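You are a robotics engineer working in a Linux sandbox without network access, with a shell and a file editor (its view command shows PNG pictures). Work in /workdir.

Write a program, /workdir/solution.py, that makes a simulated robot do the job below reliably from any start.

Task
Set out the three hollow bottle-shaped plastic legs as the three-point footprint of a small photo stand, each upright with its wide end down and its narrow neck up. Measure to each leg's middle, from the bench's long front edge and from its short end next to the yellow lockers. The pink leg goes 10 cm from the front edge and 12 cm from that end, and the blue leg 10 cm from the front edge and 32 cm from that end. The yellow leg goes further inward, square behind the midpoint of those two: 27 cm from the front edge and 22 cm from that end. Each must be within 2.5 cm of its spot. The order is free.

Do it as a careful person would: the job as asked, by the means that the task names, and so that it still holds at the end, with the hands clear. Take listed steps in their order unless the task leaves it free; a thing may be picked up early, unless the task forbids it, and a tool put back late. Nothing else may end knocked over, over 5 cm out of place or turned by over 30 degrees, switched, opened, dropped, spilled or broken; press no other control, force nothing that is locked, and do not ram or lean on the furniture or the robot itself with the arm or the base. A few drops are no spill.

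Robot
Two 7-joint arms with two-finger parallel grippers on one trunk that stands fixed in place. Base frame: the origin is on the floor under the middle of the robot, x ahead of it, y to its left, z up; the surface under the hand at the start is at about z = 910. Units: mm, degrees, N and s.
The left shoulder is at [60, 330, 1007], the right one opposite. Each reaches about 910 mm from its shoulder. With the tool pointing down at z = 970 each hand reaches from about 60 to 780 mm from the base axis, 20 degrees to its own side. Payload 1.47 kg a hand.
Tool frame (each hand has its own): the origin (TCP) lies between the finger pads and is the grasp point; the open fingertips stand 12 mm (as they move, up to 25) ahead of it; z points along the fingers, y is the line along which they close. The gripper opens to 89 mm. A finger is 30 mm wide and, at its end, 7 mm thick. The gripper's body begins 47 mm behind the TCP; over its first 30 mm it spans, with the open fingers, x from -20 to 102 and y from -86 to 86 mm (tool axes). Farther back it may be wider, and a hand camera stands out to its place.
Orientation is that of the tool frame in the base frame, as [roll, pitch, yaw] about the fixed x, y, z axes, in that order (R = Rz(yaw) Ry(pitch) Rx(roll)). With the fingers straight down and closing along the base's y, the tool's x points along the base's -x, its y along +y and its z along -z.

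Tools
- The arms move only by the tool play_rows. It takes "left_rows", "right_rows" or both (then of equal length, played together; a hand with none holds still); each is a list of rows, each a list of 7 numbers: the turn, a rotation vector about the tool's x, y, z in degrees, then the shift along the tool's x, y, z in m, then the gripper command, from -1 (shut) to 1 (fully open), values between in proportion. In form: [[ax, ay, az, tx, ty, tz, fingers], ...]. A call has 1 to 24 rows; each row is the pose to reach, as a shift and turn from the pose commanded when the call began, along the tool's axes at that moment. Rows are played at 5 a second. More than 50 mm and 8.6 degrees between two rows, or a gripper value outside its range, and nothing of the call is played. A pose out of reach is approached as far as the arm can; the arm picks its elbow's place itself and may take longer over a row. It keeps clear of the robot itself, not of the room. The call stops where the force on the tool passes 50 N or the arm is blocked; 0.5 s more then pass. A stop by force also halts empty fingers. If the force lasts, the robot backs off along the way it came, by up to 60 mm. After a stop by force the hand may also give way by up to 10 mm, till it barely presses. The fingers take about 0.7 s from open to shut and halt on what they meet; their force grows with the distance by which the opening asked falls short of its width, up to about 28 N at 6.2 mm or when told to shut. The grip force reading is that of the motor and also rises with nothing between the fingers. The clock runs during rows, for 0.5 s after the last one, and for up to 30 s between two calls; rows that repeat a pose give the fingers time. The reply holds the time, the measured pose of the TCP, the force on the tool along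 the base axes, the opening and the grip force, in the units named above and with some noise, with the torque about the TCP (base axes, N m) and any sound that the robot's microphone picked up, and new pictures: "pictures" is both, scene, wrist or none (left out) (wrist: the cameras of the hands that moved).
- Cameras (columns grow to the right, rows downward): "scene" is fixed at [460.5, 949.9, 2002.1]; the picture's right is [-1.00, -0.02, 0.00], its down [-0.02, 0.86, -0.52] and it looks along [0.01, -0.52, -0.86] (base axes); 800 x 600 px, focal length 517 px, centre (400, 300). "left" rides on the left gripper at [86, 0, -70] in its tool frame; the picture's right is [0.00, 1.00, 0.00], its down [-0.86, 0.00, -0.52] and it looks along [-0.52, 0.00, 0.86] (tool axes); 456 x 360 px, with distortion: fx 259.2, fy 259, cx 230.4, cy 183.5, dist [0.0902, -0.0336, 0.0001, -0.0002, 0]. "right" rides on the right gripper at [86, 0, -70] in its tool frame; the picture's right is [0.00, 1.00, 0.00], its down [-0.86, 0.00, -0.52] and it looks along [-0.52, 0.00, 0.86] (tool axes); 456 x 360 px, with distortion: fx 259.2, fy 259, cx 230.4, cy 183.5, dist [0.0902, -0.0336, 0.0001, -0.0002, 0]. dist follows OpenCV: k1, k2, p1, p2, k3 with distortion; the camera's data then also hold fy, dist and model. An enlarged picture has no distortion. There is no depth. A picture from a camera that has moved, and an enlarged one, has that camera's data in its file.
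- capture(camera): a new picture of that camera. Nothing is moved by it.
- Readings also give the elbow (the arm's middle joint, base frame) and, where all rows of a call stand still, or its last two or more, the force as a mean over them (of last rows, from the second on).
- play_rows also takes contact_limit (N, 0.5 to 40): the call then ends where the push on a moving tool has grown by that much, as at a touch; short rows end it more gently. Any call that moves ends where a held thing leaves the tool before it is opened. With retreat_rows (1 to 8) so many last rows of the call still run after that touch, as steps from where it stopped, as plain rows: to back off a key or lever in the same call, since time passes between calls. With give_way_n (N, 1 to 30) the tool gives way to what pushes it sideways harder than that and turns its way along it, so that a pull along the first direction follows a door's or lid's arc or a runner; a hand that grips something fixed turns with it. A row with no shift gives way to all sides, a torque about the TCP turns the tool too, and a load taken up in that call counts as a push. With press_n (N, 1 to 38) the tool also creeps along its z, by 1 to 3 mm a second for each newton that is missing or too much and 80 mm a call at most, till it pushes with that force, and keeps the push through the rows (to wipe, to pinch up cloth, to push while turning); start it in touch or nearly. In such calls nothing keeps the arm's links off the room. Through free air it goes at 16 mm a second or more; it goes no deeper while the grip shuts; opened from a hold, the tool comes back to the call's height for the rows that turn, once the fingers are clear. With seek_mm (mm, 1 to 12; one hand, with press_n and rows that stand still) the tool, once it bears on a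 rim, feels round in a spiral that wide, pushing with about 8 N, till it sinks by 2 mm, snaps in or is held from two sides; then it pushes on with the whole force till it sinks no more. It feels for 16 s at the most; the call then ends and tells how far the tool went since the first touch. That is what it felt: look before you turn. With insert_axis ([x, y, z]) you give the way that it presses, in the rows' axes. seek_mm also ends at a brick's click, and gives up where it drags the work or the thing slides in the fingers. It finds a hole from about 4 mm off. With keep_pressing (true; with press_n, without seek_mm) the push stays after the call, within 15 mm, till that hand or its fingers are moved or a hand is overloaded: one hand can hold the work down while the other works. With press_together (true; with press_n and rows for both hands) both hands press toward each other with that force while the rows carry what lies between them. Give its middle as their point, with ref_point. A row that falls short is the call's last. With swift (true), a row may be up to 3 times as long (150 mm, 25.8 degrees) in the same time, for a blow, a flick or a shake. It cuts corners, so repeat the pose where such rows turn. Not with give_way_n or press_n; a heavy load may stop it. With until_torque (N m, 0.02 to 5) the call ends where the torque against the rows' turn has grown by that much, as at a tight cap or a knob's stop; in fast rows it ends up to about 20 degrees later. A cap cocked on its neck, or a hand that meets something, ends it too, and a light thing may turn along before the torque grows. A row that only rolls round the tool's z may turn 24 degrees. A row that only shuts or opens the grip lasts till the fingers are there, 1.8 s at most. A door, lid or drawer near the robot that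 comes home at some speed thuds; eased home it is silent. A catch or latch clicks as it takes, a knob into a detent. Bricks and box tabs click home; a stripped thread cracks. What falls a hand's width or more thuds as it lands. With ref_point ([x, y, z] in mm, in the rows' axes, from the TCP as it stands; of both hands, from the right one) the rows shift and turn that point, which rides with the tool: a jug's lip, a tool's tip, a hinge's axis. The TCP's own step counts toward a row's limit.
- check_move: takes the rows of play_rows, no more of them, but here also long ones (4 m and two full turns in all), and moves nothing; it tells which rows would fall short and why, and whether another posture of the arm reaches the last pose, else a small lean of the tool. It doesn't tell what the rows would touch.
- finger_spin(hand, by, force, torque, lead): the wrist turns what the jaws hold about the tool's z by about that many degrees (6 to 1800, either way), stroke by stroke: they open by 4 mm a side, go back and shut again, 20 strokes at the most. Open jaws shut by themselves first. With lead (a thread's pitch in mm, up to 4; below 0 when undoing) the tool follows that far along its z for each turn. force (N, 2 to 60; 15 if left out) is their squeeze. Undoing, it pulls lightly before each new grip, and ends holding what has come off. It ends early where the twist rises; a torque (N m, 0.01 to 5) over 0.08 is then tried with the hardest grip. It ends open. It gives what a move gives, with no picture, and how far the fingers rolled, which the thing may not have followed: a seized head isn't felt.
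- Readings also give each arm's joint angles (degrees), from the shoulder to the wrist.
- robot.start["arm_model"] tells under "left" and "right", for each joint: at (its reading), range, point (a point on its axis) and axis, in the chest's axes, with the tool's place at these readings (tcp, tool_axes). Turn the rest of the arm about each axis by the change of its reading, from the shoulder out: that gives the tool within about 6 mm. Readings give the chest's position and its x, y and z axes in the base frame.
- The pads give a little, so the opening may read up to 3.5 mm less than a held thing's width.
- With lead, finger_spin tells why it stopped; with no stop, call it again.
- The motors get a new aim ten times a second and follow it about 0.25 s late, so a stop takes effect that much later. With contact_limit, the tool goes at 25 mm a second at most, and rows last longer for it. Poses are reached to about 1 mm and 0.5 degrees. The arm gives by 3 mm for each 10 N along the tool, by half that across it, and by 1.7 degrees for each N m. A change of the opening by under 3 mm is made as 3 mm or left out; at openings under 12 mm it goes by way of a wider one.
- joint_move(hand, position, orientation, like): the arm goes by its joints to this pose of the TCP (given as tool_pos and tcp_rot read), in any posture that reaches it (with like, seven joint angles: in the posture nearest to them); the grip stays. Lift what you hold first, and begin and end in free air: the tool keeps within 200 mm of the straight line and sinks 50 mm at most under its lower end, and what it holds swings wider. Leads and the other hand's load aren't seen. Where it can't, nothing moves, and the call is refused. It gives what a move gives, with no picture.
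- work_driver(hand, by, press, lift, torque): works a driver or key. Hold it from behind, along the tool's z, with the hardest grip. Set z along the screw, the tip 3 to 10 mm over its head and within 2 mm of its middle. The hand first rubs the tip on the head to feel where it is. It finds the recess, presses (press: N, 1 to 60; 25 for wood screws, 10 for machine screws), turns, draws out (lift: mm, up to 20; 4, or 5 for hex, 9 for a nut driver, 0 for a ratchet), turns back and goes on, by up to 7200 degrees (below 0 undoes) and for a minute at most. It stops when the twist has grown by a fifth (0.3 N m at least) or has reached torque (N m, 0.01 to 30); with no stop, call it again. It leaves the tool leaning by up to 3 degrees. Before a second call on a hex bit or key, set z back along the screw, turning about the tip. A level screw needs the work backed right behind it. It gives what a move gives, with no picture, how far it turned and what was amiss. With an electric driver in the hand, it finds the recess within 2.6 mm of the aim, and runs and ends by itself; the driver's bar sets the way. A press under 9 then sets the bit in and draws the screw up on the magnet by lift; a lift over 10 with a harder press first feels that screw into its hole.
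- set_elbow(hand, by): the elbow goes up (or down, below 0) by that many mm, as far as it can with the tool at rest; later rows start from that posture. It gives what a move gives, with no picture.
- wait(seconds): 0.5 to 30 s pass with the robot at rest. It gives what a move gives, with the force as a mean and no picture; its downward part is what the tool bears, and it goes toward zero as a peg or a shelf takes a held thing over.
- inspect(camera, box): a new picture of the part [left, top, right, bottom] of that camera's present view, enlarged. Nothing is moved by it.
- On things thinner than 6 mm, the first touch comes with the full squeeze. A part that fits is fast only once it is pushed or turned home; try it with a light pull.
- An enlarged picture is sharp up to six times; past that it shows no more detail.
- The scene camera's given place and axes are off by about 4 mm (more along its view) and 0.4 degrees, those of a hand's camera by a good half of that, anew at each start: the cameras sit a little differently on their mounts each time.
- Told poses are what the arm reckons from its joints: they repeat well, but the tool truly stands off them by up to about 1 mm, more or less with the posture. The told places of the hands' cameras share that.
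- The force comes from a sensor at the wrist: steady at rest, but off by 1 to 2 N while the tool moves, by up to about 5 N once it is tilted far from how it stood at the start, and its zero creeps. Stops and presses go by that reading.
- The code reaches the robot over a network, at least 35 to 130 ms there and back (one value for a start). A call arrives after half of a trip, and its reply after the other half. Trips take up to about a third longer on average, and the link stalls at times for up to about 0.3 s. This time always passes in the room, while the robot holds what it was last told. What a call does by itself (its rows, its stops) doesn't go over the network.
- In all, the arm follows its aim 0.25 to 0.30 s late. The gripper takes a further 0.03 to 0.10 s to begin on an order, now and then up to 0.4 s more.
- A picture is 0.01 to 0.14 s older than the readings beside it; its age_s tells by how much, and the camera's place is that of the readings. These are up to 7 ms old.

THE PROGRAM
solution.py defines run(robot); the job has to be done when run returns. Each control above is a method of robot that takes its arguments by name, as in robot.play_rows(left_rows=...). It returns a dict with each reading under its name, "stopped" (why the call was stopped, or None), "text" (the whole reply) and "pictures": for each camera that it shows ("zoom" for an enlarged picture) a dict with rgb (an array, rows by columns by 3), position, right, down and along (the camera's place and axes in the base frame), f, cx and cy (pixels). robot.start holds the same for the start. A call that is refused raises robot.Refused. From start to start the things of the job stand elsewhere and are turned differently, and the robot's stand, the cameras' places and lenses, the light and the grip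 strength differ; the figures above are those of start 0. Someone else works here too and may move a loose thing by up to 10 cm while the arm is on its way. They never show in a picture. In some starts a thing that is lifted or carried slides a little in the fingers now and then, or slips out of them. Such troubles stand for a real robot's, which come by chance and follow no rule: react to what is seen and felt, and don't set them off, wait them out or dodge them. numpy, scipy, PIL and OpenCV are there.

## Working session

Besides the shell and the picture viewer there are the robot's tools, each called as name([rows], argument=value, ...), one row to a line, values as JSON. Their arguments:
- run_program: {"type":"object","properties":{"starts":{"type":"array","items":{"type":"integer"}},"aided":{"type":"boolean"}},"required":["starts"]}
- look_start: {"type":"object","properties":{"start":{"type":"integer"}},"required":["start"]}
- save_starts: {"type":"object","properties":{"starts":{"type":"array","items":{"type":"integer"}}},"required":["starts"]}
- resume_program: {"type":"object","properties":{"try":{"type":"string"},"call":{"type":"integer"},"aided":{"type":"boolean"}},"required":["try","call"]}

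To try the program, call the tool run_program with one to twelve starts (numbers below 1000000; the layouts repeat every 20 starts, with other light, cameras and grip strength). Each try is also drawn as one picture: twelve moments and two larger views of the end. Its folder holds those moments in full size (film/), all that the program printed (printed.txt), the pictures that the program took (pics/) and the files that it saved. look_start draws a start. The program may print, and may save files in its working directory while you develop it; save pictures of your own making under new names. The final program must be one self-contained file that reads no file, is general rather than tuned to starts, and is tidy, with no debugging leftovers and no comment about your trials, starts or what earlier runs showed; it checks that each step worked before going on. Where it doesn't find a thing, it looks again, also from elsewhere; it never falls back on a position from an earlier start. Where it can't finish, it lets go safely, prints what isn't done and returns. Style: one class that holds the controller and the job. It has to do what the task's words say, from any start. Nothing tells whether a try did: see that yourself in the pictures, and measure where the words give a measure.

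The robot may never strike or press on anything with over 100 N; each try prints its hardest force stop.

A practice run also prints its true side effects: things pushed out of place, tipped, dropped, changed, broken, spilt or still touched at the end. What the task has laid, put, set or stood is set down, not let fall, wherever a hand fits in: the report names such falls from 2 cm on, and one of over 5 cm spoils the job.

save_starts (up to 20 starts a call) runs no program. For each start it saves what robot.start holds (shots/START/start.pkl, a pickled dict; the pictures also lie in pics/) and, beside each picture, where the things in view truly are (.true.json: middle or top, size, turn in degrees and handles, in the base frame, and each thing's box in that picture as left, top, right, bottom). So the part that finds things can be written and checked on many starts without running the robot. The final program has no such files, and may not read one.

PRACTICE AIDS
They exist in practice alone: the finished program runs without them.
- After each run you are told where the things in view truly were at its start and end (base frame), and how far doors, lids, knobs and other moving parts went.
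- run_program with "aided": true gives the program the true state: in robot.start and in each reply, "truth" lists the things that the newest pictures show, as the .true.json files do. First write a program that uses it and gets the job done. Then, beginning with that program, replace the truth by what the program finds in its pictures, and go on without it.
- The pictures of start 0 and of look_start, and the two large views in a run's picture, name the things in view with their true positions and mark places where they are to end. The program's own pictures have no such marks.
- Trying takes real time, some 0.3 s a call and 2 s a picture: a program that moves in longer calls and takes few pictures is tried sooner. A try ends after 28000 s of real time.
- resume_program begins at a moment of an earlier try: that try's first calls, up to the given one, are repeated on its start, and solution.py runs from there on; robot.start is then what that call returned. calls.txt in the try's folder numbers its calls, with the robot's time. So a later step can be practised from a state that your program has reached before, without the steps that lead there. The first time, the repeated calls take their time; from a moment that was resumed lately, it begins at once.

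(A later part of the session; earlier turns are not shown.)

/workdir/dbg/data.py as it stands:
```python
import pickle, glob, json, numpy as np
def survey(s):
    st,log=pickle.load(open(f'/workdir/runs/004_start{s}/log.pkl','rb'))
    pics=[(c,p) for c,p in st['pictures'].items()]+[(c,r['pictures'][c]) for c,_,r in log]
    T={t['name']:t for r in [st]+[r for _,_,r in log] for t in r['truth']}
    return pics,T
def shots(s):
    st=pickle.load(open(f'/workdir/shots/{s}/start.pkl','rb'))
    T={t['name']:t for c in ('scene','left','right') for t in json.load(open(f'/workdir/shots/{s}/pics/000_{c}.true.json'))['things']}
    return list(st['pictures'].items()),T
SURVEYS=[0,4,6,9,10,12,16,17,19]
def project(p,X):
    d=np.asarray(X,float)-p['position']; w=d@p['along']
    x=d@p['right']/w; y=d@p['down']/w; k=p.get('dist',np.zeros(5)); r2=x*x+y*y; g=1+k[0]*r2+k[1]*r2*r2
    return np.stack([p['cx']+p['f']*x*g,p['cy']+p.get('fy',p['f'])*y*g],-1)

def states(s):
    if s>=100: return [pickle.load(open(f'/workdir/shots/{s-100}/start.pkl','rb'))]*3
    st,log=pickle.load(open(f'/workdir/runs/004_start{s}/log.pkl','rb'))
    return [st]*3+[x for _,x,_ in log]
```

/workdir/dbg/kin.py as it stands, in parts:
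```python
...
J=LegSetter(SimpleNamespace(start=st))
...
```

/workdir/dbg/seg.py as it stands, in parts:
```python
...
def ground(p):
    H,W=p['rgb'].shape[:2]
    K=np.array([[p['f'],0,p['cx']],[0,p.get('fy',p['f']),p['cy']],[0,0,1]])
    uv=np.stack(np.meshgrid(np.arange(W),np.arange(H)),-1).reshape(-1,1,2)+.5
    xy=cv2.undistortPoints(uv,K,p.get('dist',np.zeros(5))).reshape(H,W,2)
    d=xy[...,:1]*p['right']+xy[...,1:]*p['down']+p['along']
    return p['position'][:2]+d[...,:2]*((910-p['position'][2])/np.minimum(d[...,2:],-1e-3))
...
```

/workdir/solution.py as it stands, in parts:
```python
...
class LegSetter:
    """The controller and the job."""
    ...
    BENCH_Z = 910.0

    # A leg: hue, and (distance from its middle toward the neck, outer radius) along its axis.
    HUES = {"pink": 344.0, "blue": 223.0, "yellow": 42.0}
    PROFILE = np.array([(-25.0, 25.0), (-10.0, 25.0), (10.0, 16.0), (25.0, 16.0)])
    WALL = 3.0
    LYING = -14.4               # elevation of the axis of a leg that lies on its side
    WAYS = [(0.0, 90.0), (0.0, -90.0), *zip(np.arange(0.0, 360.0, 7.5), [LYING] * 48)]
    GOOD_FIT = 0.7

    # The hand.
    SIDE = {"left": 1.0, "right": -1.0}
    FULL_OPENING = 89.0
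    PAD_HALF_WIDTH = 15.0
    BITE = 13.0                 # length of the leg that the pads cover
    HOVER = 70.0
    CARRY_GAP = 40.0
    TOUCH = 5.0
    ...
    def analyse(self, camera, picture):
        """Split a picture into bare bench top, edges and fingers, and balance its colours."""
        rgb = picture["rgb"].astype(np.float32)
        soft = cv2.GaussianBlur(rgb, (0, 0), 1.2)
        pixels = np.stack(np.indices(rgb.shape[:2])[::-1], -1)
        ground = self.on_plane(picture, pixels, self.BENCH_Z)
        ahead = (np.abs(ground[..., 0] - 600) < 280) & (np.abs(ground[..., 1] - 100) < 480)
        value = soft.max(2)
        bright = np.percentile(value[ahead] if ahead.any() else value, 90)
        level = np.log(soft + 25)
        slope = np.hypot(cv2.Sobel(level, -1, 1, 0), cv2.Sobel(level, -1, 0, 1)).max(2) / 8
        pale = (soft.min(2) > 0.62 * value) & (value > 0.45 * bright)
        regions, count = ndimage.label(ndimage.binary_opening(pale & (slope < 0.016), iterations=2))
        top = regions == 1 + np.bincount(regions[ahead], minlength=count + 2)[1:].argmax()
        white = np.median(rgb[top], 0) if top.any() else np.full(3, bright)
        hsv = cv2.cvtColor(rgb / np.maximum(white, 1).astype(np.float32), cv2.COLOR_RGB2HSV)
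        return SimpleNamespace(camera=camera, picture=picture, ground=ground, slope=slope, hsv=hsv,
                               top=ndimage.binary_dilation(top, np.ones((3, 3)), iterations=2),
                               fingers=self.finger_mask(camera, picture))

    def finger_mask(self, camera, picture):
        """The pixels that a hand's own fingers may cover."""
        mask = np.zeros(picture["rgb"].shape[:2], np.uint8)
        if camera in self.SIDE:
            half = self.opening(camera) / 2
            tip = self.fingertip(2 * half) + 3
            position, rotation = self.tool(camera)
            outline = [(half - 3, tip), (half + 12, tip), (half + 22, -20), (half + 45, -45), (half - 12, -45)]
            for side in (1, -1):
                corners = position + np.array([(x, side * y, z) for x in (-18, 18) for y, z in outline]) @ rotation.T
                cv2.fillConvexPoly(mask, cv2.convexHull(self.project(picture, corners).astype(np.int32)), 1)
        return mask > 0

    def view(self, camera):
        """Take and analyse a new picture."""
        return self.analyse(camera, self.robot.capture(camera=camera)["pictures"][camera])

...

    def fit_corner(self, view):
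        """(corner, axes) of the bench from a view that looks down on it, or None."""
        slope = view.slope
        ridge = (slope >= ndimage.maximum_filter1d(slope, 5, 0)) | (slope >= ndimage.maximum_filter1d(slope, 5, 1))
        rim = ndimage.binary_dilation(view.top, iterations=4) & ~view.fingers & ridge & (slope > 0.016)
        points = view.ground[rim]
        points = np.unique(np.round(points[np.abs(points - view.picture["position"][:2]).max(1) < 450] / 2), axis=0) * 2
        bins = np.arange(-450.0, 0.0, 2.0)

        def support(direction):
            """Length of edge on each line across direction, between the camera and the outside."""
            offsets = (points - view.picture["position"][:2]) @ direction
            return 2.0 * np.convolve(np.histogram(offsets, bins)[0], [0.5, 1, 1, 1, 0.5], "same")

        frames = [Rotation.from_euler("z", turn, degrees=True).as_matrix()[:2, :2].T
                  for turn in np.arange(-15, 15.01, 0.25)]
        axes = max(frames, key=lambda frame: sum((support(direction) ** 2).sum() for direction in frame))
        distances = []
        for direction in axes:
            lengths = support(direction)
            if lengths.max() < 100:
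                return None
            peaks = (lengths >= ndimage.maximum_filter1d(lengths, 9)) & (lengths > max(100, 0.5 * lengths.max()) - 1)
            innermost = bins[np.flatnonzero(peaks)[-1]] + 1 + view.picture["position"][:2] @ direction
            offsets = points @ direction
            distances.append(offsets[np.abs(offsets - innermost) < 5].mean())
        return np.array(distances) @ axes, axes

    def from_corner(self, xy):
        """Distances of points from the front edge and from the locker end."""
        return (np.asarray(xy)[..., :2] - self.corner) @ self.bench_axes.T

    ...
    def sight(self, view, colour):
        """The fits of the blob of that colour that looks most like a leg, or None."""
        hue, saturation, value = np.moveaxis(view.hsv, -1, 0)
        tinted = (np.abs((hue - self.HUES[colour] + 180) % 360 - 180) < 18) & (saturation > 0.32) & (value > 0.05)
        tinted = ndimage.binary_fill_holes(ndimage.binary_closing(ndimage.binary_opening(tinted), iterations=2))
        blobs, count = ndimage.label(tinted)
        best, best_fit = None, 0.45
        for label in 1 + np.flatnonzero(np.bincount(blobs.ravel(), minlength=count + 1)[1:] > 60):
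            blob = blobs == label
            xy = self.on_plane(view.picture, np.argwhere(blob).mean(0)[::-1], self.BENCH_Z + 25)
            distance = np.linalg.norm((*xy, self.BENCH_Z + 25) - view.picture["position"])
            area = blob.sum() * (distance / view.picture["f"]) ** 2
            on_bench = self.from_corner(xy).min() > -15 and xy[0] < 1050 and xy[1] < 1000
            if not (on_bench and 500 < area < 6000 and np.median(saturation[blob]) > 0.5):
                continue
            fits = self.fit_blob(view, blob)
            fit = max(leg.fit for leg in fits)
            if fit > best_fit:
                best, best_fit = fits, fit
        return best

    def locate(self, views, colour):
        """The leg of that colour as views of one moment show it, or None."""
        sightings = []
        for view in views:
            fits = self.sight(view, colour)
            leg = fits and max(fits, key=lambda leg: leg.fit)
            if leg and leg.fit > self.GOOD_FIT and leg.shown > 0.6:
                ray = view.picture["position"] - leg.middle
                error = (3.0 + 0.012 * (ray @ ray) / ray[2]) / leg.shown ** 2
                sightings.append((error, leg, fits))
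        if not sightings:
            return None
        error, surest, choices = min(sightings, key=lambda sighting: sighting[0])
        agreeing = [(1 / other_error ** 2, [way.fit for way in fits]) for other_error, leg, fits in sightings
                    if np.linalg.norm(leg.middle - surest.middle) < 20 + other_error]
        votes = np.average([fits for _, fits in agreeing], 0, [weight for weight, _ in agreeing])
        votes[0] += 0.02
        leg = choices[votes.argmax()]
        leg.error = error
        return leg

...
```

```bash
    def hand_balls(self, opening):
        """Balls (x, y, z, radius) in the tool frame that cover the hand."""
        half, tip = opening / 2, self.fingertip(opening)
        finger = [(8, half + 3, tip - 8, 8), (-8, half + 3, tip - 8, 8), (6, half + 7, tip - 26, 11),
                  (-6, half + 7, tip - 26, 11), (0, half + 12, tip - 48, 16), (0, 52 + 0.44 * half, -56, 17),
                  (0, 25, -77, 34), (0, 18, -115, 38)]
        middle = [(92, 0, -82, 24), (62, 0, -110, 14), (-42, 0, -90, 22), (-42, 0, -118, 22),
                  (0, 0, -165, 44), (0, 0, -210, 44), (0, 0, -255, 46)]
        return np.vstack([finger, np.array(finger) * (1, -1, 1, 1), middle])

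    def swept(self, balls, poses):
        """Tool-frame balls as they stand at each of the poses."""
        return np.vstack([np.column_stack([pose[:3] + balls[:, :3] @ self.frame(pose).T, balls[:, 3]])
                          for pose in poses])

    def gap(self, balls, ignore=None):
        """Least distance of balls from the map's obstacles, the bench and the legs but one."""
        centres = balls[:, :3]
        distance = np.minimum(self.obstacle_distance(centres), centres[:, 2] - self.BENCH_Z + self.MIN_GAP)
        for colour, leg in self.legs.items():
            if colour != ignore:
                for along, radius in ((-12.0, 28.0), (13.0, 20.0)):
                    to_leg = np.linalg.norm(centres - leg.middle - along * leg.axis, axis=1) - radius
                    distance = np.minimum(distance, to_leg)
        return (distance - balls[:, 3]).min()

    # ------------------------------------------------------------------ planning

    def route(self, hand, joints, start, end, balls, held=None):
        """(waypoints, joint angles at the end) of a clear way between two poses, or None."""
        at_ends = self.gap(self.swept(balls, [start, end]), held)
        for rise, swerve in ((0, 0), (40, 0), (80, 0), (40, 90), (130, 0), (90, 90), (130, 180)):
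            level = min(start[2], end[2]) + rise
            first, last = (self.raised(pose, max(0.0, level - pose[2])) for pose in (start, end))
            corners = [start, first, *([(first + last) / 2 - (swerve, 0, 0, 0, 0)] if swerve else []), last, end]
            waypoints = [start] + [b for a, b in zip(corners, corners[1:]) if np.abs(b - a).max() > 0]
            needed = min(self.AMPLE_GAP, at_ends - 3)
            if len(waypoints) == 1:
                return [start, end], joints
            if self.gap(self.swept(balls, self.steps(waypoints, 15.0)), held) >= needed:
                arm = self.follow(hand, joints, waypoints)
                if arm and self.gap(arm[1], held) >= self.MIN_GAP:
                    return waypoints, arm[0]
        return None

    def grip(self, leg, yaw, lean):
        """(pose, width): how the pads take the end of a leg that is nearer to the hand."""
        rotation = self.frame((0, 0, 0, yaw, lean))
        by_neck = leg.axis @ rotation[:, 2] < 0.1
        outward, width = (leg.axis, 2 * self.PROFILE[-1, 1]) if by_neck else (-leg.axis, 2 * self.PROFILE[0, 1])
        # The leg's axis passes 10 mm behind the middle of the fingertip and leaves the pad BITE from the leg's end.
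        across, _, along = np.maximum(np.abs(outward @ rotation), 1e-3)
        to_pad_edge = min(10.0 / along, self.PAD_HALF_WIDTH / across)
        tip = leg.middle + outward * (self.PROFILE[-1, 0] - self.BITE + to_pad_edge) + 10.0 * rotation[:, 2]
        tip[2] = max(tip[2], self.BENCH_Z + 4 + self.PAD_HALF_WIDTH * abs(rotation[2, 0]))
        return np.array([*(tip - self.fingertip(width) * rotation[:, 2]), yaw, lean]), width

    def release_pose(self, leg, pick, xy, yaw, lean):
        """The pose at which a leg taken at pick touches the bench at xy."""
        turn = self.frame((0, 0, 0, yaw, lean)) @ self.frame(pick).T
        axis = turn @ leg.axis
        laid = self.resting_leg(xy, yaw, np.degrees(np.arcsin(np.clip(axis[2], -1, 1))))
        return np.array([*(laid.middle + turn @ (pick[:3] - leg.middle)), yaw, lean])

    def yaws(self, hand, xy):
        """The yaws that the wrist has room for at a place."""
        bearing = self.bearing(hand, xy)
        return [yaw for yaw in np.arange(-240.0, 241.0, 15.0) if abs(yaw - bearing) < 150]

    def grip_choices(self, hand, leg):
        """(yaw, lean when taken, lean when set down, cost) of the ways to move a leg or to turn it up."""
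        if leg.elevation == 90:
            return [(yaw, lean, lean, lean) for yaw in self.yaws(hand, leg.middle) for lean in (0, 15, 30, 45)]
        if leg.elevation == -90:
            return [(yaw, -25, 45, 0) for yaw in self.yaws(hand, leg.middle)]
        choices = []
        for half_turns in range(-3, 2):
            yaw = leg.heading + 180 * half_turns
            if abs(yaw - self.bearing(hand, leg.middle)) < 175:
                choices += [(yaw, lean, lean, 500 + lean) for lean in (0, 15, 30, 45)]
                if half_turns % 2 == 0:
                    choices += [(yaw, -15, 70, 0), (yaw, -15, 62, 20)]
        return choices

    def pose_cost(self, hand, pose, balls, colour):
        """Cost of coming straight down to a pose; None if that is plainly too far or too tight."""
        wrist = pose[:3] + (0, 0, self.HOVER) - self.WRIST * self.frame(pose)[:, 2]
        reach = np.linalg.norm(wrist - self.chest - self.arms[hand]["point"][0]) - self.WRIST_OFFSET
        if reach > self.ARM_REACH:
            return None
        gap = self.gap(self.swept(balls, [self.raised(pose, by) for by in np.linspace(0, self.HOVER, 5)]), colour)
        if gap < self.MIN_GAP:
            return None
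        twist = abs(pose[3] - self.bearing(hand, pose))
        return (6 * max(0.0, self.AMPLE_GAP - gap) + max(0.0, reach - self.ARM_REACH + 60)
                + twist * (0.15 + abs(pose[4]) / 100))

    def shaft(self, hand, joints, top, bottom, colour):
        """Joint angles after going straight from top to bottom; None if the arm cannot."""
        arm = self.follow(hand, joints, [top, bottom])
        return arm[0] if arm and self.gap(arm[1], colour) >= self.MIN_GAP else None

    def plan_delivery(self, hand, joints, colour, pick, width, lean, targets):
        """Ways (carry, release pose) to bring a leg from pick to one of the targets, best first."""
        leg, balls = self.legs[colour], self.hand_balls(width + self.SLACK)
        releases = []
        for rank, xy in enumerate(targets):
            for yaw in self.yaws(hand, xy):
                release = self.release_pose(leg, pick, xy, yaw, lean)
                cost = self.pose_cost(hand, release, balls, colour)
                if cost is not None:
                    releases.append((cost + 0.1 * abs(yaw - pick[3]) + 10 * rank, len(releases), xy, release))
        load = np.vstack([self.hand_balls(width), (*((leg.middle - pick[:3]) @ self.frame(pick)), 36.0)])
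        lifted = self.raised(pick, self.CARRY_GAP)
        for _, _, xy, release in sorted(releases)[:8]:
            over = self.raised(release, self.CARRY_GAP)
            carry = self.route(hand, joints, lifted, over, load, colour)
            if carry and self.shaft(hand, carry[1], self.raised(release, self.HOVER), release, colour) is not None:
                yield carry[0], release, xy

    def plan(self, colour, targets, hands):
        """The best way found to move a leg to one of the targets, or None."""
        leg, picks = self.legs[colour], []
        for hand in hands:
            now = self.pose(hand)
            far = min(np.linalg.norm(xy - (self.chest + self.arms[hand]["point"][0])[:2]) for xy in targets)
            for yaw, lean, last_lean, cost in self.grip_choices(hand, leg):
                pick, width = self.grip(leg, yaw, lean)
                strain = self.pose_cost(hand, pick, self.hand_balls(width + self.SLACK), colour)
                if strain is not None:
                    stay = -40 if self.is_at(hand, self.raised(pick, self.HOVER)) else 0.05 * abs(yaw - now[3])
                    cost += strain + stay + 0.3 * max(0.0, far - 550)
                    picks.append((cost, len(picks), hand, pick, width, last_lean))
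        failures = {}
        for _, _, hand, pick, width, last_lean in sorted(picks):
            kind = (hand, pick[4], last_lean)
            if failures.get(kind, 0) >= 4:
                continue
            failures[kind] = failures.get(kind, 0) + 1
            hover = self.raised(pick, self.HOVER)
            approach = self.route(hand, self.joints(hand), self.pose(hand), hover, self.hand_balls(self.FULL_OPENING))
            joints = approach and self.shaft(hand, approach[1], hover, pick, colour)
            if joints is None:
                continue
            for carry, release, xy in self.plan_delivery(hand, joints, colour, pick, width, last_lean, targets):
                if self.in_reach(hand, [*approach[0], pick, *carry, release, self.raised(release, self.HOVER)]):
                    return SimpleNamespace(colour=colour, targets=targets, hand=hand, approach=approach[0], pick=pick,
                                           width=width, carry=carry, release=release, target=xy)
        return None

    def free_places(self, colour):
        """Clear places, well apart and nearest to its spot first, where a leg can stand for a while."""
        cells = self.cells[::2, ::2].reshape(-1, 2)
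        clear = self.obstacle_distance(np.column_stack([cells, np.full(len(cells), self.BENCH_Z + 10)])) > 90
        cells = cells[clear & (self.from_corner(cells).min(1) > 90)]
        avoid = [self.spot(other) for other in self.SPOTS if other != colour] + [self.legs[colour].middle[:2]]
        places = []
        for xy in sorted(cells, key=lambda xy: np.linalg.norm(xy - self.spot(colour))):
            if self.room(xy, colour) > 110 and all(np.linalg.norm(xy - other) > 90 for other in avoid + places):
                places.append(xy)
        return places[:8]

    def next_move(self, colours):
        """A move that brings one of the legs onto its spot or else helps toward that; None if there is none."""
        room = {colour: self.room(self.spot(colour), colour) for colour in colours if colour in self.legs}
        order = sorted(room, key=lambda colour: (self.setbacks[colour] // 2, -min(room[colour], 140), self.offset(colour)))
        for colour in order:
            targets = [self.spot(colour)] if room[colour] > self.ELBOW_ROOM else []
            if self.legs[colour].elevation != 90:
                targets = (targets if room[colour] > 110 else []) + self.free_places(colour)
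            plan = targets and self.plan(colour, targets, self.SIDE)
            if plan:
                return plan
        for colour in order:
            leg = self.legs[colour]
            in_the_way = any(np.linalg.norm(leg.middle[:2] - self.spot(other)) < 90 for other in room if other != colour)
            places = self.free_places(colour)
            if not in_the_way:
                places = [xy for xy in places if np.linalg.norm(xy - self.spot(colour)) < self.offset(colour) - 60]
            plan = places and self.plan(colour, places, self.SIDE)
            if plan:
                return plan
        return None

    # ------------------------------------------------------------------ moving

    def rows(self, hand, poses):
        """Rows for play_rows that lead from where the hand is through poses."""
        position, rotation = self.tool(hand)
        fingers = 2 * self.jaws[hand] / self.FULL_OPENING - 1
        return [[*Rotation.from_matrix(rotation.T @ self.frame(pose)).as_rotvec(degrees=True).tolist(),
                 *((pose[:3] - position) @ rotation / 1000).tolist(), float(fingers)] for pose in poses]

    def in_reach(self, hand, waypoints):
        """Whether the robot itself finds that a hand can follow waypoints."""
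        poses = waypoints[1:1]
        for start, end in zip(waypoints, waypoints[1:]):
            count = int(np.linalg.norm((end - start)[3:]) / 40) + 1
            poses += [start + (end - start) * (i + 1) / count for i in range(count)]
        reply = self.robot.check_move(**{f"{hand}_rows": self.rows(hand, poses[:self.MAX_ROWS])})
        return "fall short" not in reply["text"]

    def is_at(self, hand, pose):
        change = pose - self.pose(hand)
        return np.linalg.norm(change[:3]) < 14 and np.linalg.norm(change[3:]) < 9

    def play(self, hand, waypoints, shift=ROW_SHIFT, **options):
        """Move through waypoints; returns why the move was stopped, or None."""
        poses = self.steps([self.pose(hand), *waypoints], shift)
        for first in range(0, len(poses), self.MAX_ROWS):
            rows = self.rows(hand, poses[first:first + self.MAX_ROWS])
            self.state.update(self.robot.play_rows(**{f"{hand}_rows": rows}, **options))
            if self.state["stopped"]:
                return self.state["stopped"]
        return None

    def go(self, hand, *waypoints):
        """Move through free air, and check that the hand has arrived."""
        stopped = self.play(hand, waypoints)
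        if stopped or not self.is_at(hand, waypoints[-1]):
            raise self.Setback(f"the {hand} hand did not arrive ({stopped or 'it fell short'})")

    def feel_down(self, hand, pose, shift):
        """Go slowly to a pose below; returns how far above it the hand met something, or None."""
        stopped = self.play(hand, [pose], shift, contact_limit=self.TOUCH)
        return self.pose(hand)[2] - pose[2] if stopped else None

    def set_jaws(self, hand, opening):
        self.jaws[hand] = opening
        row = [0.0] * 6 + [float(2 * opening / self.FULL_OPENING - 1)]
        self.state.update(self.robot.play_rows(**{f"{hand}_rows": [row] * 2}))

    def holding(self, hand):
        return self.jaws[hand] == 0 and self.opening(hand) > 15

    def travel(self, hand, pose):
        """Take an empty hand to a pose by a clear way."""
        way = self.route(hand, self.joints(hand), self.pose(hand), pose, self.hand_balls(self.FULL_OPENING))
        if way is None:
            raise self.Setback(f"no clear way for the {hand} hand")
        self.jaws[hand] = self.FULL_OPENING
        self.go(hand, *way[0][1:])

    def take_rest_posture(self, hand):
        """From high up near the robot, swing an arm to its rest pose with the elbow up."""
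        rest = self.mirrored(hand, self.REST)
        orientation = Rotation.from_matrix(self.frame(rest)).as_euler("xyz", degrees=True)
        self.state.update(self.robot.joint_move(hand=hand, position=rest[:3].tolist(),
                                                orientation=orientation.tolist(), like=list(self.REST_JOINTS)))
        if not self.is_at(hand, rest):
            raise self.Setback(f"the {hand} arm did not reach its rest pose")

    def rest(self):
        """Bring both hands to their rest poses, from where they overlook the bench."""
        for hand in self.SIDE:
            rest = self.mirrored(hand, self.REST)
            if not self.is_at(hand, rest):
                try:
                    self.travel(hand, rest)
                except self.Setback:
                    now = self.pose(hand)
                    self.play(hand, [self.raised(now, 60), np.array([rest[0], now[1], rest[2], *now[3:]])], 20.0)
            if np.abs(self.joints(hand) - self.REST_JOINTS).max() > 25 or not self.is_at(hand, rest):
                self.take_rest_posture(hand)

    # ------------------------------------------------------------------ steps of the job

    def footprint_lookout(self):
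        """A pose from which the right hand's camera looks straight down on the three spots."""
        middle = np.mean([self.spot(colour) for colour in self.SPOTS], 0)
        return np.array([middle[0] - 25, middle[1], self.BENCH_Z + 250, 10.0, 30.0])

    def measure_bench(self):
        """Find the front edge and the locker end, from several places until two views agree."""
        lookouts = [self.mirrored("right", pose) for pose in self.LOOKOUTS]
        found = []
        while lookouts:
            self.go("right", lookouts.pop(0))
            view = self.view("right")
            self.carve(view)
            edges = self.fit_corner(view)
            if edges is None:
                continue
            self.corner, self.bench_axes = edges
            for corner, axes in found:
                if np.linalg.norm(corner - self.corner) < 8 and np.abs(axes - self.bench_axes).max() < 0.03:
                    self.corner, self.bench_axes = (corner + self.corner) / 2, (axes + self.bench_axes) / 2
                    return
            if len(found) < 3:
                lookouts.insert(0, self.footprint_lookout() + (0, 20 * len(found), 0, 0, 0))
            found.append(edges)
        self.corner = None
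        raise self.Setback("the bench's front edge and locker end were not found")

    def search(self, colours):
        """Look over the bench from other places until these legs have been seen; returns those that were not."""
        missing = set(colours)
        for hand in self.SIDE:
            for pose in self.LOOKOUTS:
                if missing:
                    self.go(hand, self.mirrored(hand, pose))
                    missing -= self.look(hand, "scene")
            self.rest()
        return missing

    def hover_over(self, plan):
        """Go over the leg and look, anew if it is not where the plan has it; returns the plan that holds, or None."""
        colour, hand = plan.colour, plan.hand
        for _ in range(5):
            self.jaws[hand] = self.FULL_OPENING
            self.go(hand, *plan.approach[1:])
            self.legs[colour].error = np.inf
            if colour not in self.look(hand) and colour not in self.look("scene", *self.SIDE):
                del self.legs[colour]
                raise self.Setback(f"the {colour} leg is no longer in sight")
            if self.offset(colour) <= self.NEAT:
                return None
            targets = [xy for xy in plan.targets if self.room(xy, colour) > self.ELBOW_ROOM]
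            plan = targets and self.plan(colour, targets, [hand])
            if not plan:
                raise self.Setback(f"the {hand} hand cannot move the {colour} leg as things stand now")
            if self.is_at(hand, plan.approach[-1]):
                return plan
        raise self.Setback(f"the {colour} leg keeps changing its place")

    def pick_up(self, plan):
        """Lower the open fingers around the leg, check that it is between them, grip and lift."""
        colour, hand = plan.colour, plan.hand
        self.jaws[hand] = plan.width + self.SLACK
        self.go(hand, plan.approach[-1])
        short = self.feel_down(hand, plan.pick, 5.0)
        if short is not None and short > 4:
            raise self.Setback(f"the fingers met something on the way down to the {colour} leg")
        leg = self.locate([self.view(hand)], colour)
        if leg and np.linalg.norm(leg.middle - self.legs[colour].middle) > 9:
            raise self.Setback(f"the {colour} leg is not between the fingers")
        self.set_jaws(hand, 0.0)
        if abs(self.opening(hand) - plan.width) > 9:
            self.set_jaws(hand, plan.width + self.SLACK)
            raise self.Setback(f"the fingers did not close on the {colour} leg")
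        self.carry(plan, plan.carry[0])

    def carry(self, plan, *waypoints):
        """Move with the leg, and check that it is still held."""
        for _ in range(3):
            stopped = self.play(plan.hand, waypoints, 30.0)
            if not self.holding(plan.hand):
                raise self.Setback(f"the {plan.colour} leg slipped out of the fingers")
            if stopped or not self.is_at(plan.hand, waypoints[-1]):
                raise self.Setback(f"the {plan.colour} leg did not arrive ({stopped or 'the hand fell short'})")
            return

    def set_down(self, hand, release):
        """Lower the held leg until it touches the bench, let go and rise."""
        self.feel_down(hand, self.raised(release, -8), 3.0)
        self.let_go(hand)

    def let_go(self, hand):
        self.set_jaws(hand, min(self.FULL_OPENING, max(self.opening(hand), 2 * self.PROFILE[-1, 1]) + self.SLACK))
        self.go(hand, self.raised(self.pose(hand), self.HOVER))

    def move_leg(self, plan):
        """Carry out a move and check what came of it."""
        plan = self.hover_over(plan)
        if plan is None:
            return
        colour, hand = plan.colour, plan.hand
        self.pick_up(plan)
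        self.carry(plan, *plan.carry[1:])
        self.look(hand, "scene", held=colour)
        if self.room(plan.target, colour) < self.ELBOW_ROOM - 8:
            raise self.Setback(f"another leg now stands where the {colour} leg was to go")
        self.set_down(hand, plan.release)
        del self.legs[colour]
        if colour not in self.look(hand):
            raise self.Setback(f"the {colour} leg is not seen where it was set down")

    def recover(self, colour):
        """After a setback, set down what is still held and lift the hands off the bench."""
        for hand in self.SIDE:
            now = self.pose(hand)
            if self.holding(hand):
                self.put_aside(hand, colour)
            elif now[2] < self.BENCH_Z + 110:
                self.jaws[hand] = self.opening(hand)
                self.play(hand, [self.raised(now, self.HOVER)], 20.0)
                self.state.update(self.robot.wait(seconds=1.5))

    def put_aside(self, hand, colour):
        """Set a held leg down on the nearest clear place that the hand can get to."""
        now = self.pose(hand)
        load = np.vstack([self.hand_balls(self.FULL_OPENING), (0, 0, 35, 38)])
        for xy in sorted(self.free_places(colour), key=lambda xy: np.linalg.norm(xy - now[:2])):
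            way = self.route(hand, self.joints(hand), now, np.array([*xy, *now[2:]]), load, colour)
            if way and self.in_reach(hand, way[0]):
                self.play(hand, way[0][1:], 30.0)
                break
        now = self.pose(hand)
        self.set_down(hand, np.array([*now[:2], self.BENCH_Z + 25, *now[3:]]))
        del self.legs[colour]

    def unfinished(self):
        return [colour for colour in self.SPOTS if self.offset(colour) > self.NEAT]

    def check_footprint(self):
        """Measure all legs afresh from straight above; returns the colours that are not right."""
        self.travel("right", self.footprint_lookout())
        self.legs.clear()
        self.look("right", "left", "scene")
        return self.unfinished()

    def work(self):
        """Move legs until a fresh look finds all of them on their spots, or nothing more can be done."""
        idle = 0
        for _ in range(self.MAX_MOVES):
            plan = None
            try:
                if not self.unfinished() and not self.check_footprint():
                    return
                self.rest()
                self.look("left", "right", "scene")
                self.search(set(self.SPOTS) - set(self.legs))
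                plan = self.next_move(self.unfinished())
                if plan:
                    idle = 0
                    self.move_leg(plan)
                elif self.unfinished():
                    idle += 1
                    if idle > 2:
                        return
                    self.search({None})
            except (self.Setback, self.robot.Refused) as setback:
                print(f"Setback: {setback}.")
                if plan:
                    self.setbacks[plan.colour] += 1
                self.recover(plan and plan.colour)

    def do_job(self):
        try:
            for hand in self.SIDE:
                self.carve(self.analyse(hand, self.robot.start["pictures"][hand]))
                self.take_rest_posture(hand)
            self.measure_bench()
            self.work()
        except (self.Setback, self.robot.Refused) as setback:
            print(f"Stopped: {setback}.")
        self.report()

    def report(self):
        for colour in self.SPOTS:
            leg = self.legs.get(colour)
            if leg is None:
                print(f"Not done: the {colour} leg was not found.")
            elif leg.elevation != 90:
                print(f"Not done: the {colour} leg does not stand upright.")
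            else:
                inward, along = self.from_corner(leg.middle)
                verdict = "Done" if self.offset(colour) <= self.TOLERANCE else "Not done"
                print(f"{verdict}: the {colour} leg stands {inward:.0f} mm from the front edge "
                      f"and {along:.0f} mm from the end.")


def run(robot):
    LegSetter(robot).do_job()
'''
rep('''    TOUCH = 5.0
''','''    TOUCH = 5.0
    SLACK = 32.0                # how much wider than the leg the fingers open
    ELBOW_ROOM = 68.0           # least distance between the middles of two legs when setting one down
    ARM_REACH, WRIST, WRIST_OFFSET = 632.0, 247.0, 76.0
    REST_JOINTS = (-40.0, -45.0, 0.0, 120.0, -10.0, 65.0, -30.0)
''')
rep('''        self.legs = {}
''','''        self.legs = {}
        self.setbacks = dict.fromkeys(self.SPOTS, 0)
''')
open('solution.py','w').write(s)
t=open('dbg/test_perc.py').read()
t=t.replace("J=LegSetter(SimpleNamespace(start=st0));","J=LegSetter(SimpleNamespace(start=st0)); ST=states(s);")
t=t.replace("V=[J.analyse(c,p) for c,p in pics];","V=[(J.state.update(st),J.analyse(c,p))[1] for (c,p),st in zip(pics,ST)];")
open('dbg/test_perc.py','w').write(t)
open('dbg/data.py','a').write('''
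def states(s):
    if s>=100: return [pickle.load(open(f'/workdir/shots/{s-100}/start.pkl','rb'))]*3
    st,log=pickle.load(open(f'/workdir/runs/004_start{s}/log.pkl','rb'))
    return [st]*3+[x for _,x,_ in log]
''')
EOF
time python3 dbg/test_perc.py
cat > dbg/kin.py <<'EOF'
import sys,time; sys.path.insert(0,'dbg'); sys.path.insert(0,'.')
from data import *
from types import SimpleNamespace
from solution import LegSetter
np.set_printoptions(suppress=True,precision=1,linewidth=170)
st,log=pickle.load(open('runs/004_start4/log.pkl','rb'))
print([k for k in log[0][1]][:30])
J=LegSetter(SimpleNamespace(start=st))
q=J.joints('right'); p=J.pose('right'); print(p, J.pose('left'))
for w in ([600,-50,1030,166,0],[600,-50,1030,76,0],[600,-50,1030,-14,0],[700,-50,1030,-14,45],[600,-50,1030,-104,0]):
    w=np.array(w,float); t=time.time(); q,_=J.follow('right',q,[p,w]); p=w; print(w,q,time.time()-t)
J.state.update(log[1][1]); q=J.joints('left'); p=J.pose('left')
for w in ([440,200,1200,-19,45],J.REST,*J.LOOKOUTS):
    w=np.array(w,float); r=J.follow('left',q,[p,w]); print(w,r and r[0], r and J.links('left',r[0])[0][[3,5]].ravel())
EOF
python3 dbg/kin.py
```

```text
0 corner [(array([5.3, 3.6]), np.float64(0.0)), None]
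  false 0 pink 9 left [443.11 536.73 931.73] fit 1.00 shown 0.12
4 corner [(array([5.8, 0.4]), np.float64(0.5)), (array([4.1, 3.4]), np.float64(0.0))]
  false 4 pink 9 left [445.43 543.23 931.73] fit 0.99 shown 0.18
6 corner [(array([1.9, 2. ]), np.float64(0.0)), None]
   6 pink 2 left el -14.4 err 15 fit 0.78 up 0.78 shown 0.79
   6 blue 0 scene el 90.0 err 14 fit 0.86 up 0.86 shown 1.00
   6 blue 5 scene el 90.0 err 14 fit 0.86 up 0.86 shown 1.00
9 corner [(array([-3.3, -1.4]), np.float64(0.0)), (array([-4.7, -0.3]), np.float64(-0.25))]
10 corner [(array([13. ,  0.1]), np.float64(0.0)), None]
12 corner [(array([-1.1,  2.1]), np.float64(0.25)), (array([-0.8,  4.4]), np.float64(0.0))]
16 corner [(array([ 0.9, -2. ]), np.float64(0.0)), None]
  false 16 pink 9 left [448.57 540.71 931.73] fit 0.99 shown 0.18
17 corner [(array([ 0.2, -0.2]), np.float64(0.0)), (array([ 0.8, -3.1]), np.float64(0.25))]
  false 17 pink 9 left [437.02 564.9  931.73] fit 0.88 shown 0.17
19 corner [(array([-3.4,  1.3]), np.float64(0.0)), (array([-2.7,  1.5]), np.float64(0.0))]
   101 pink 0 scene el 90.0 err 15 fit 0.85 up 0.85 shown 1.00
   101 blue 0 scene el 90.0 err 13 fit 0.77 up 0.77 shown 1.00
   101 yellow 0 scene el 90.0 err 17 fit 0.89 up 0.89 shown 1.00
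   106 pink 2 left el -14.4 err 15 fit 0.78 up 0.78 shown 0.79
   106 blue 0 scene el 90.0 err 14 fit 0.86 up 0.86 shown 1.00
scene 113
[[ 1.89  0.47 -0.09  1.  ]
 [ 2.37  0.76  0.07  1.  ]
 [ 4.21  0.86  0.16  1.  ]
 [ 6.55  0.88  0.19  1.  ]
 [13.55  0.93  0.25  1.  ]
 [17.28  0.95  0.26  1.  ]]
wrist 214
[[ 0.33  0.57 -0.1   0.12]
 [ 0.79  0.79 -0.    0.52]
 [ 1.68  0.87  0.18  0.95]
 [ 2.84  0.9   0.21  1.  ]
 [12.    0.96  0.29  1.  ]
 [28.58  0.98  0.34  1.  ]]
analyse s 0.08707269032796223
['stopped', 'text', 't', 'left_tool_pos', 'left_tcp_rot', 'left_wrist_force', 'left_moment', 'left_opening', 'left_gripper_force', 'left_joint angles', 'left_elbow', 'right_tool_pos', 'right_tcp_rot', 'right_wrist_force', 'right_moment', 'right_opening', 'right_gripper_force', 'right_joint angles', 'right_elbow', 'chest position', 'chest axes', 'truth', 'pictures']
[ 319.9 -225.6 1148.3  180.     0. ] [ 386.6   65.5 1195.3 -180.    -0.1]
[ 600.  -50. 1030.  166.    0.] [  57.4   34.9  -47.3   68.5   24.9   86.5 -151.8] 0.00460362434387207
[ 600.  -50. 1030.   76.    0.] [ 63.9  41.  -62.1  67.6  35.4  90.2 -66.8] 0.004036664962768555
[ 600.  -50. 1030.  -14.    0.] [ 67.6  48.3 -75.4  66.6  46.5  95.2  18.6] 0.004027366638183594
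[ 700.  -50. 1030.  -14.   45.] [ 86.4  62.9 -86.5  90.4  50.8  42.9  17.1] 0.0029265880584716797
real	0m32.263s
user	0m30.687s
sys	0m0.630s
Traceback (most recent call last):
  File "/workdir/dbg/kin.py", line 11, in <module>
    w=np.array(w,float); t=time.time(); q,_=J.follow('right',q,[p,w]); p=w; print(w,q,time.time()-t)
                                        ^^^
TypeError: cannot unpack non-iterable NoneType object
```

```bash
cd /workdir; cat > dbg/ed.py <<'EOF'
class Ed:
    def __init__(s,f='/workdir/solution.py'): s.f=f; s.s=open(f).read()
    def rep(s,a,b):
        assert s.s.count(a)==1,(s.s.count(a),a)
        s.s=s.s.replace(a,b)
    def between(s,a,b,new):
        i=s.s.index(a); j=s.s.index(b,i); s.s=s.s[:i]+new+s.s[j:]
    def save(s): open(s.f,'w').write(s.s)
EOF
python3 - <<'EOF'
import sys; sys.path.insert(0,'dbg')
from ed import Ed
e=Ed()
e.between('    def fit_corner(','    def from_corner(','''    def fit_corner(self, view):
        """(corner, axes) of the bench from a view that looks down on it, or None."""
        slope, eye = view.slope, view.picture["position"][:2]
        ridge = (slope >= ndimage.maximum_filter1d(slope, 5, 0)) | (slope >= ndimage.maximum_filter1d(slope, 5, 1))
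        rim = ndimage.binary_dilation(view.top, iterations=15) & ~view.fingers & ridge & (slope > self.EDGE_SLOPE)
        points, weights = view.ground[rim] - eye, np.minimum(slope[rim] / (4 * self.EDGE_SLOPE), 1.0) ** 2
        bins = np.arange(-451.0, 0.0, 2.0)

        def support(direction):
            """Weight of edge pixels on each line across direction, from the outside up to the camera."""
            return np.convolve(np.histogram(points @ direction, bins, weights=weights)[0], [0.5, 1, 1, 1, 0.5], "same")

        frames = [Rotation.from_euler("z", turn, degrees=True).as_matrix()[:2, :2].T
                  for turn in np.arange(-15, 15.01, 0.25)]
        axes = max(frames, key=lambda frame: sum((support(direction) ** 2).sum() for direction in frame))
        distances = []
        for direction in axes:
            lines = support(direction)
            peaks = (lines >= ndimage.maximum_filter1d(lines, 9)) & (lines > max(50.0, 0.4 * lines.max()))
            if not peaks.any():
                return None
            offsets = points @ direction
            on_innermost = np.abs(offsets - bins[np.flatnonzero(peaks)[-1]] - 1) < 5
            distances.append(np.average(offsets[on_innermost], weights=weights[on_innermost]))
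        return eye + np.array(distances) @ axes, axes

''')
e.rep("(slope < 0.016)","(slope < self.EDGE_SLOPE)")
e.rep("    GOOD_FIT = 0.7\n","    GOOD_FIT = 0.72\n    EDGE_SLOPE = 0.016          # change of log brightness per pixel that counts as an edge\n")
e.rep("best, best_fit = None, 0.45","best, best_fit = None, self.GOOD_FIT")
e.rep('''            fit = max(leg.fit for leg in fits)
            if fit > best_fit:
                best, best_fit = fits, fit
''','''            leg = max(fits, key=lambda leg: leg.fit)
            if leg.fit > best_fit and leg.shown > 0.65:
                best, best_fit = fits, leg.fit
''')
e.rep('''            leg = fits and max(fits, key=lambda leg: leg.fit)
            if leg and leg.fit > self.GOOD_FIT and leg.shown > 0.6:
''','''            if fits:
                leg = max(fits, key=lambda leg: leg.fit)
''')
e.rep("(half + 22, -20), (half + 45, -45), (half - 12, -45)]","(half + 16, -20), (half + 30, -45), (half - 8, -45)]")
e.rep("[(half - 3, tip), (half + 12, tip),","[(half - 2, tip), (half + 9, tip),")
e.save()
EOF
python3 dbg/test_perc.py | grep -v "^   1"; sed -i 's/,\[600,-50,1030,-104,0\])/)/' dbg/kin.py; python3 dbg/kin.py | tail -6
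cat > dbg/fm.py <<'EOF'
import sys,time; sys.path.insert(0,'dbg'); sys.path.insert(0,'.')
from data import *
import cv2
from types import SimpleNamespace
from solution import LegSetter
ims=[]
for s in (0,4,17):
    pics,T=survey(s); ST=states(s); J=LegSetter(SimpleNamespace(start=ST[0])); J.state.update(ST[9]); c,p=pics[9]
    im=p['rgb'].copy(); cs,_=cv2.findContours(J.finger_mask(c,p).astype(np.uint8),0,1); cv2.drawContours(im,cs,-1,(255,0,0)); ims.append(im)
cv2.imwrite('dbg/z.png',np.hstack(ims)[...,::-1])
EOF
python3 dbg/fm.py
```

```text
0 corner [(array([5.2, 3.5]), np.float64(0.0)), None]
4 corner [(array([4.7, 1.2]), np.float64(0.25)), (array([5.8, 1.7]), np.float64(0.25))]
6 corner [(array([1.9, 2. ]), np.float64(0.0)), (array([166.2, 151.5]), np.float64(1.75))]
   6 blue 0 scene el 90.0 err 14 fit 0.86 up 0.86 shown 1.00
   6 blue 5 scene el 90.0 err 14 fit 0.86 up 0.86 shown 1.00
9 corner [(array([-4.4, -0.4]), np.float64(-0.25)), (array([-3.5, -2.3]), np.float64(0.0))]
10 corner [(array([-5.7, -1.1]), np.float64(0.25)), None]
12 corner [(array([-2.1,  3. ]), np.float64(0.0)), (array([-0.8,  4.3]), np.float64(0.0))]
16 corner [(array([-0. , -1.1]), np.float64(-0.25)), (array([-3.8,  0.9]), np.float64(-0.5))]
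17 corner [(array([ 0.1, -0.3]), np.float64(0.0)), (array([-0.9, -1.4]), np.float64(0.0))]
19 corner [(array([-3.4,  1.3]), np.float64(0.0)), (array([115.4,   1.3]), np.float64(0.0))]
scene 108
[[ 1.89  0.76  0.06  1.  ]
 [ 2.37  0.79  0.09  1.  ]
 [ 4.21  0.86  0.16  1.  ]
 [ 6.55  0.88  0.19  1.  ]
 [12.71  0.93  0.25  1.  ]
 [17.28  0.95  0.26  1.  ]]
wrist 198
[[ 0.33  0.77  0.    0.65]
 [ 0.74  0.82  0.08  0.77]
 [ 1.59  0.87  0.18  1.  ]
 [ 2.76  0.9   0.22  1.  ]
 [ 7.17  0.95  0.29  1.  ]
 [11.64  0.97  0.34  1.  ]]
analyse s 0.09419846534729004
[ 440.  200. 1200.  -19.   45.] [-23.  -52.1  24.9 133.9  40.4  54.6 -30.1] [-117.1  230.9 1224.9  218.5  235.8 1328. ]
[ 390.  400. 1200.  -25.   45.] [-21.4 -48.8  -7.7 133.5  31.1  68.1 -57.8] [-115.9  268.7 1239.3  178.6  427.5 1345.9]
[ 450.  200. 1200.  -18.   28.] [-29.7 -39.3  29.5 116.7  28.7  72.2 -22.2] [ -57.5  233.3 1263.   271.8  227.7 1384.9]
[ 450.  120. 1200.  -25.   50.] [-20.3 -50.   33.3 133.2  48.   46.  -30.8] [-113.9  235.  1229.3  224.1  182.3 1308.6]
[ 400.  300. 1260.    0.   25.] [-36.7 -42.   20.4 108.1  21.1  87.2 -14.7] [ -56.8  220.1 1257.9  229.   280.7 1452.6]
[ 430.  330. 1230.   15.   55.] [-38.6 -64.   25.8 140.2  31.6  45.9  -9.7] [-115.3  160.9 1178.2  196.5  254.1 1310.2]
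```

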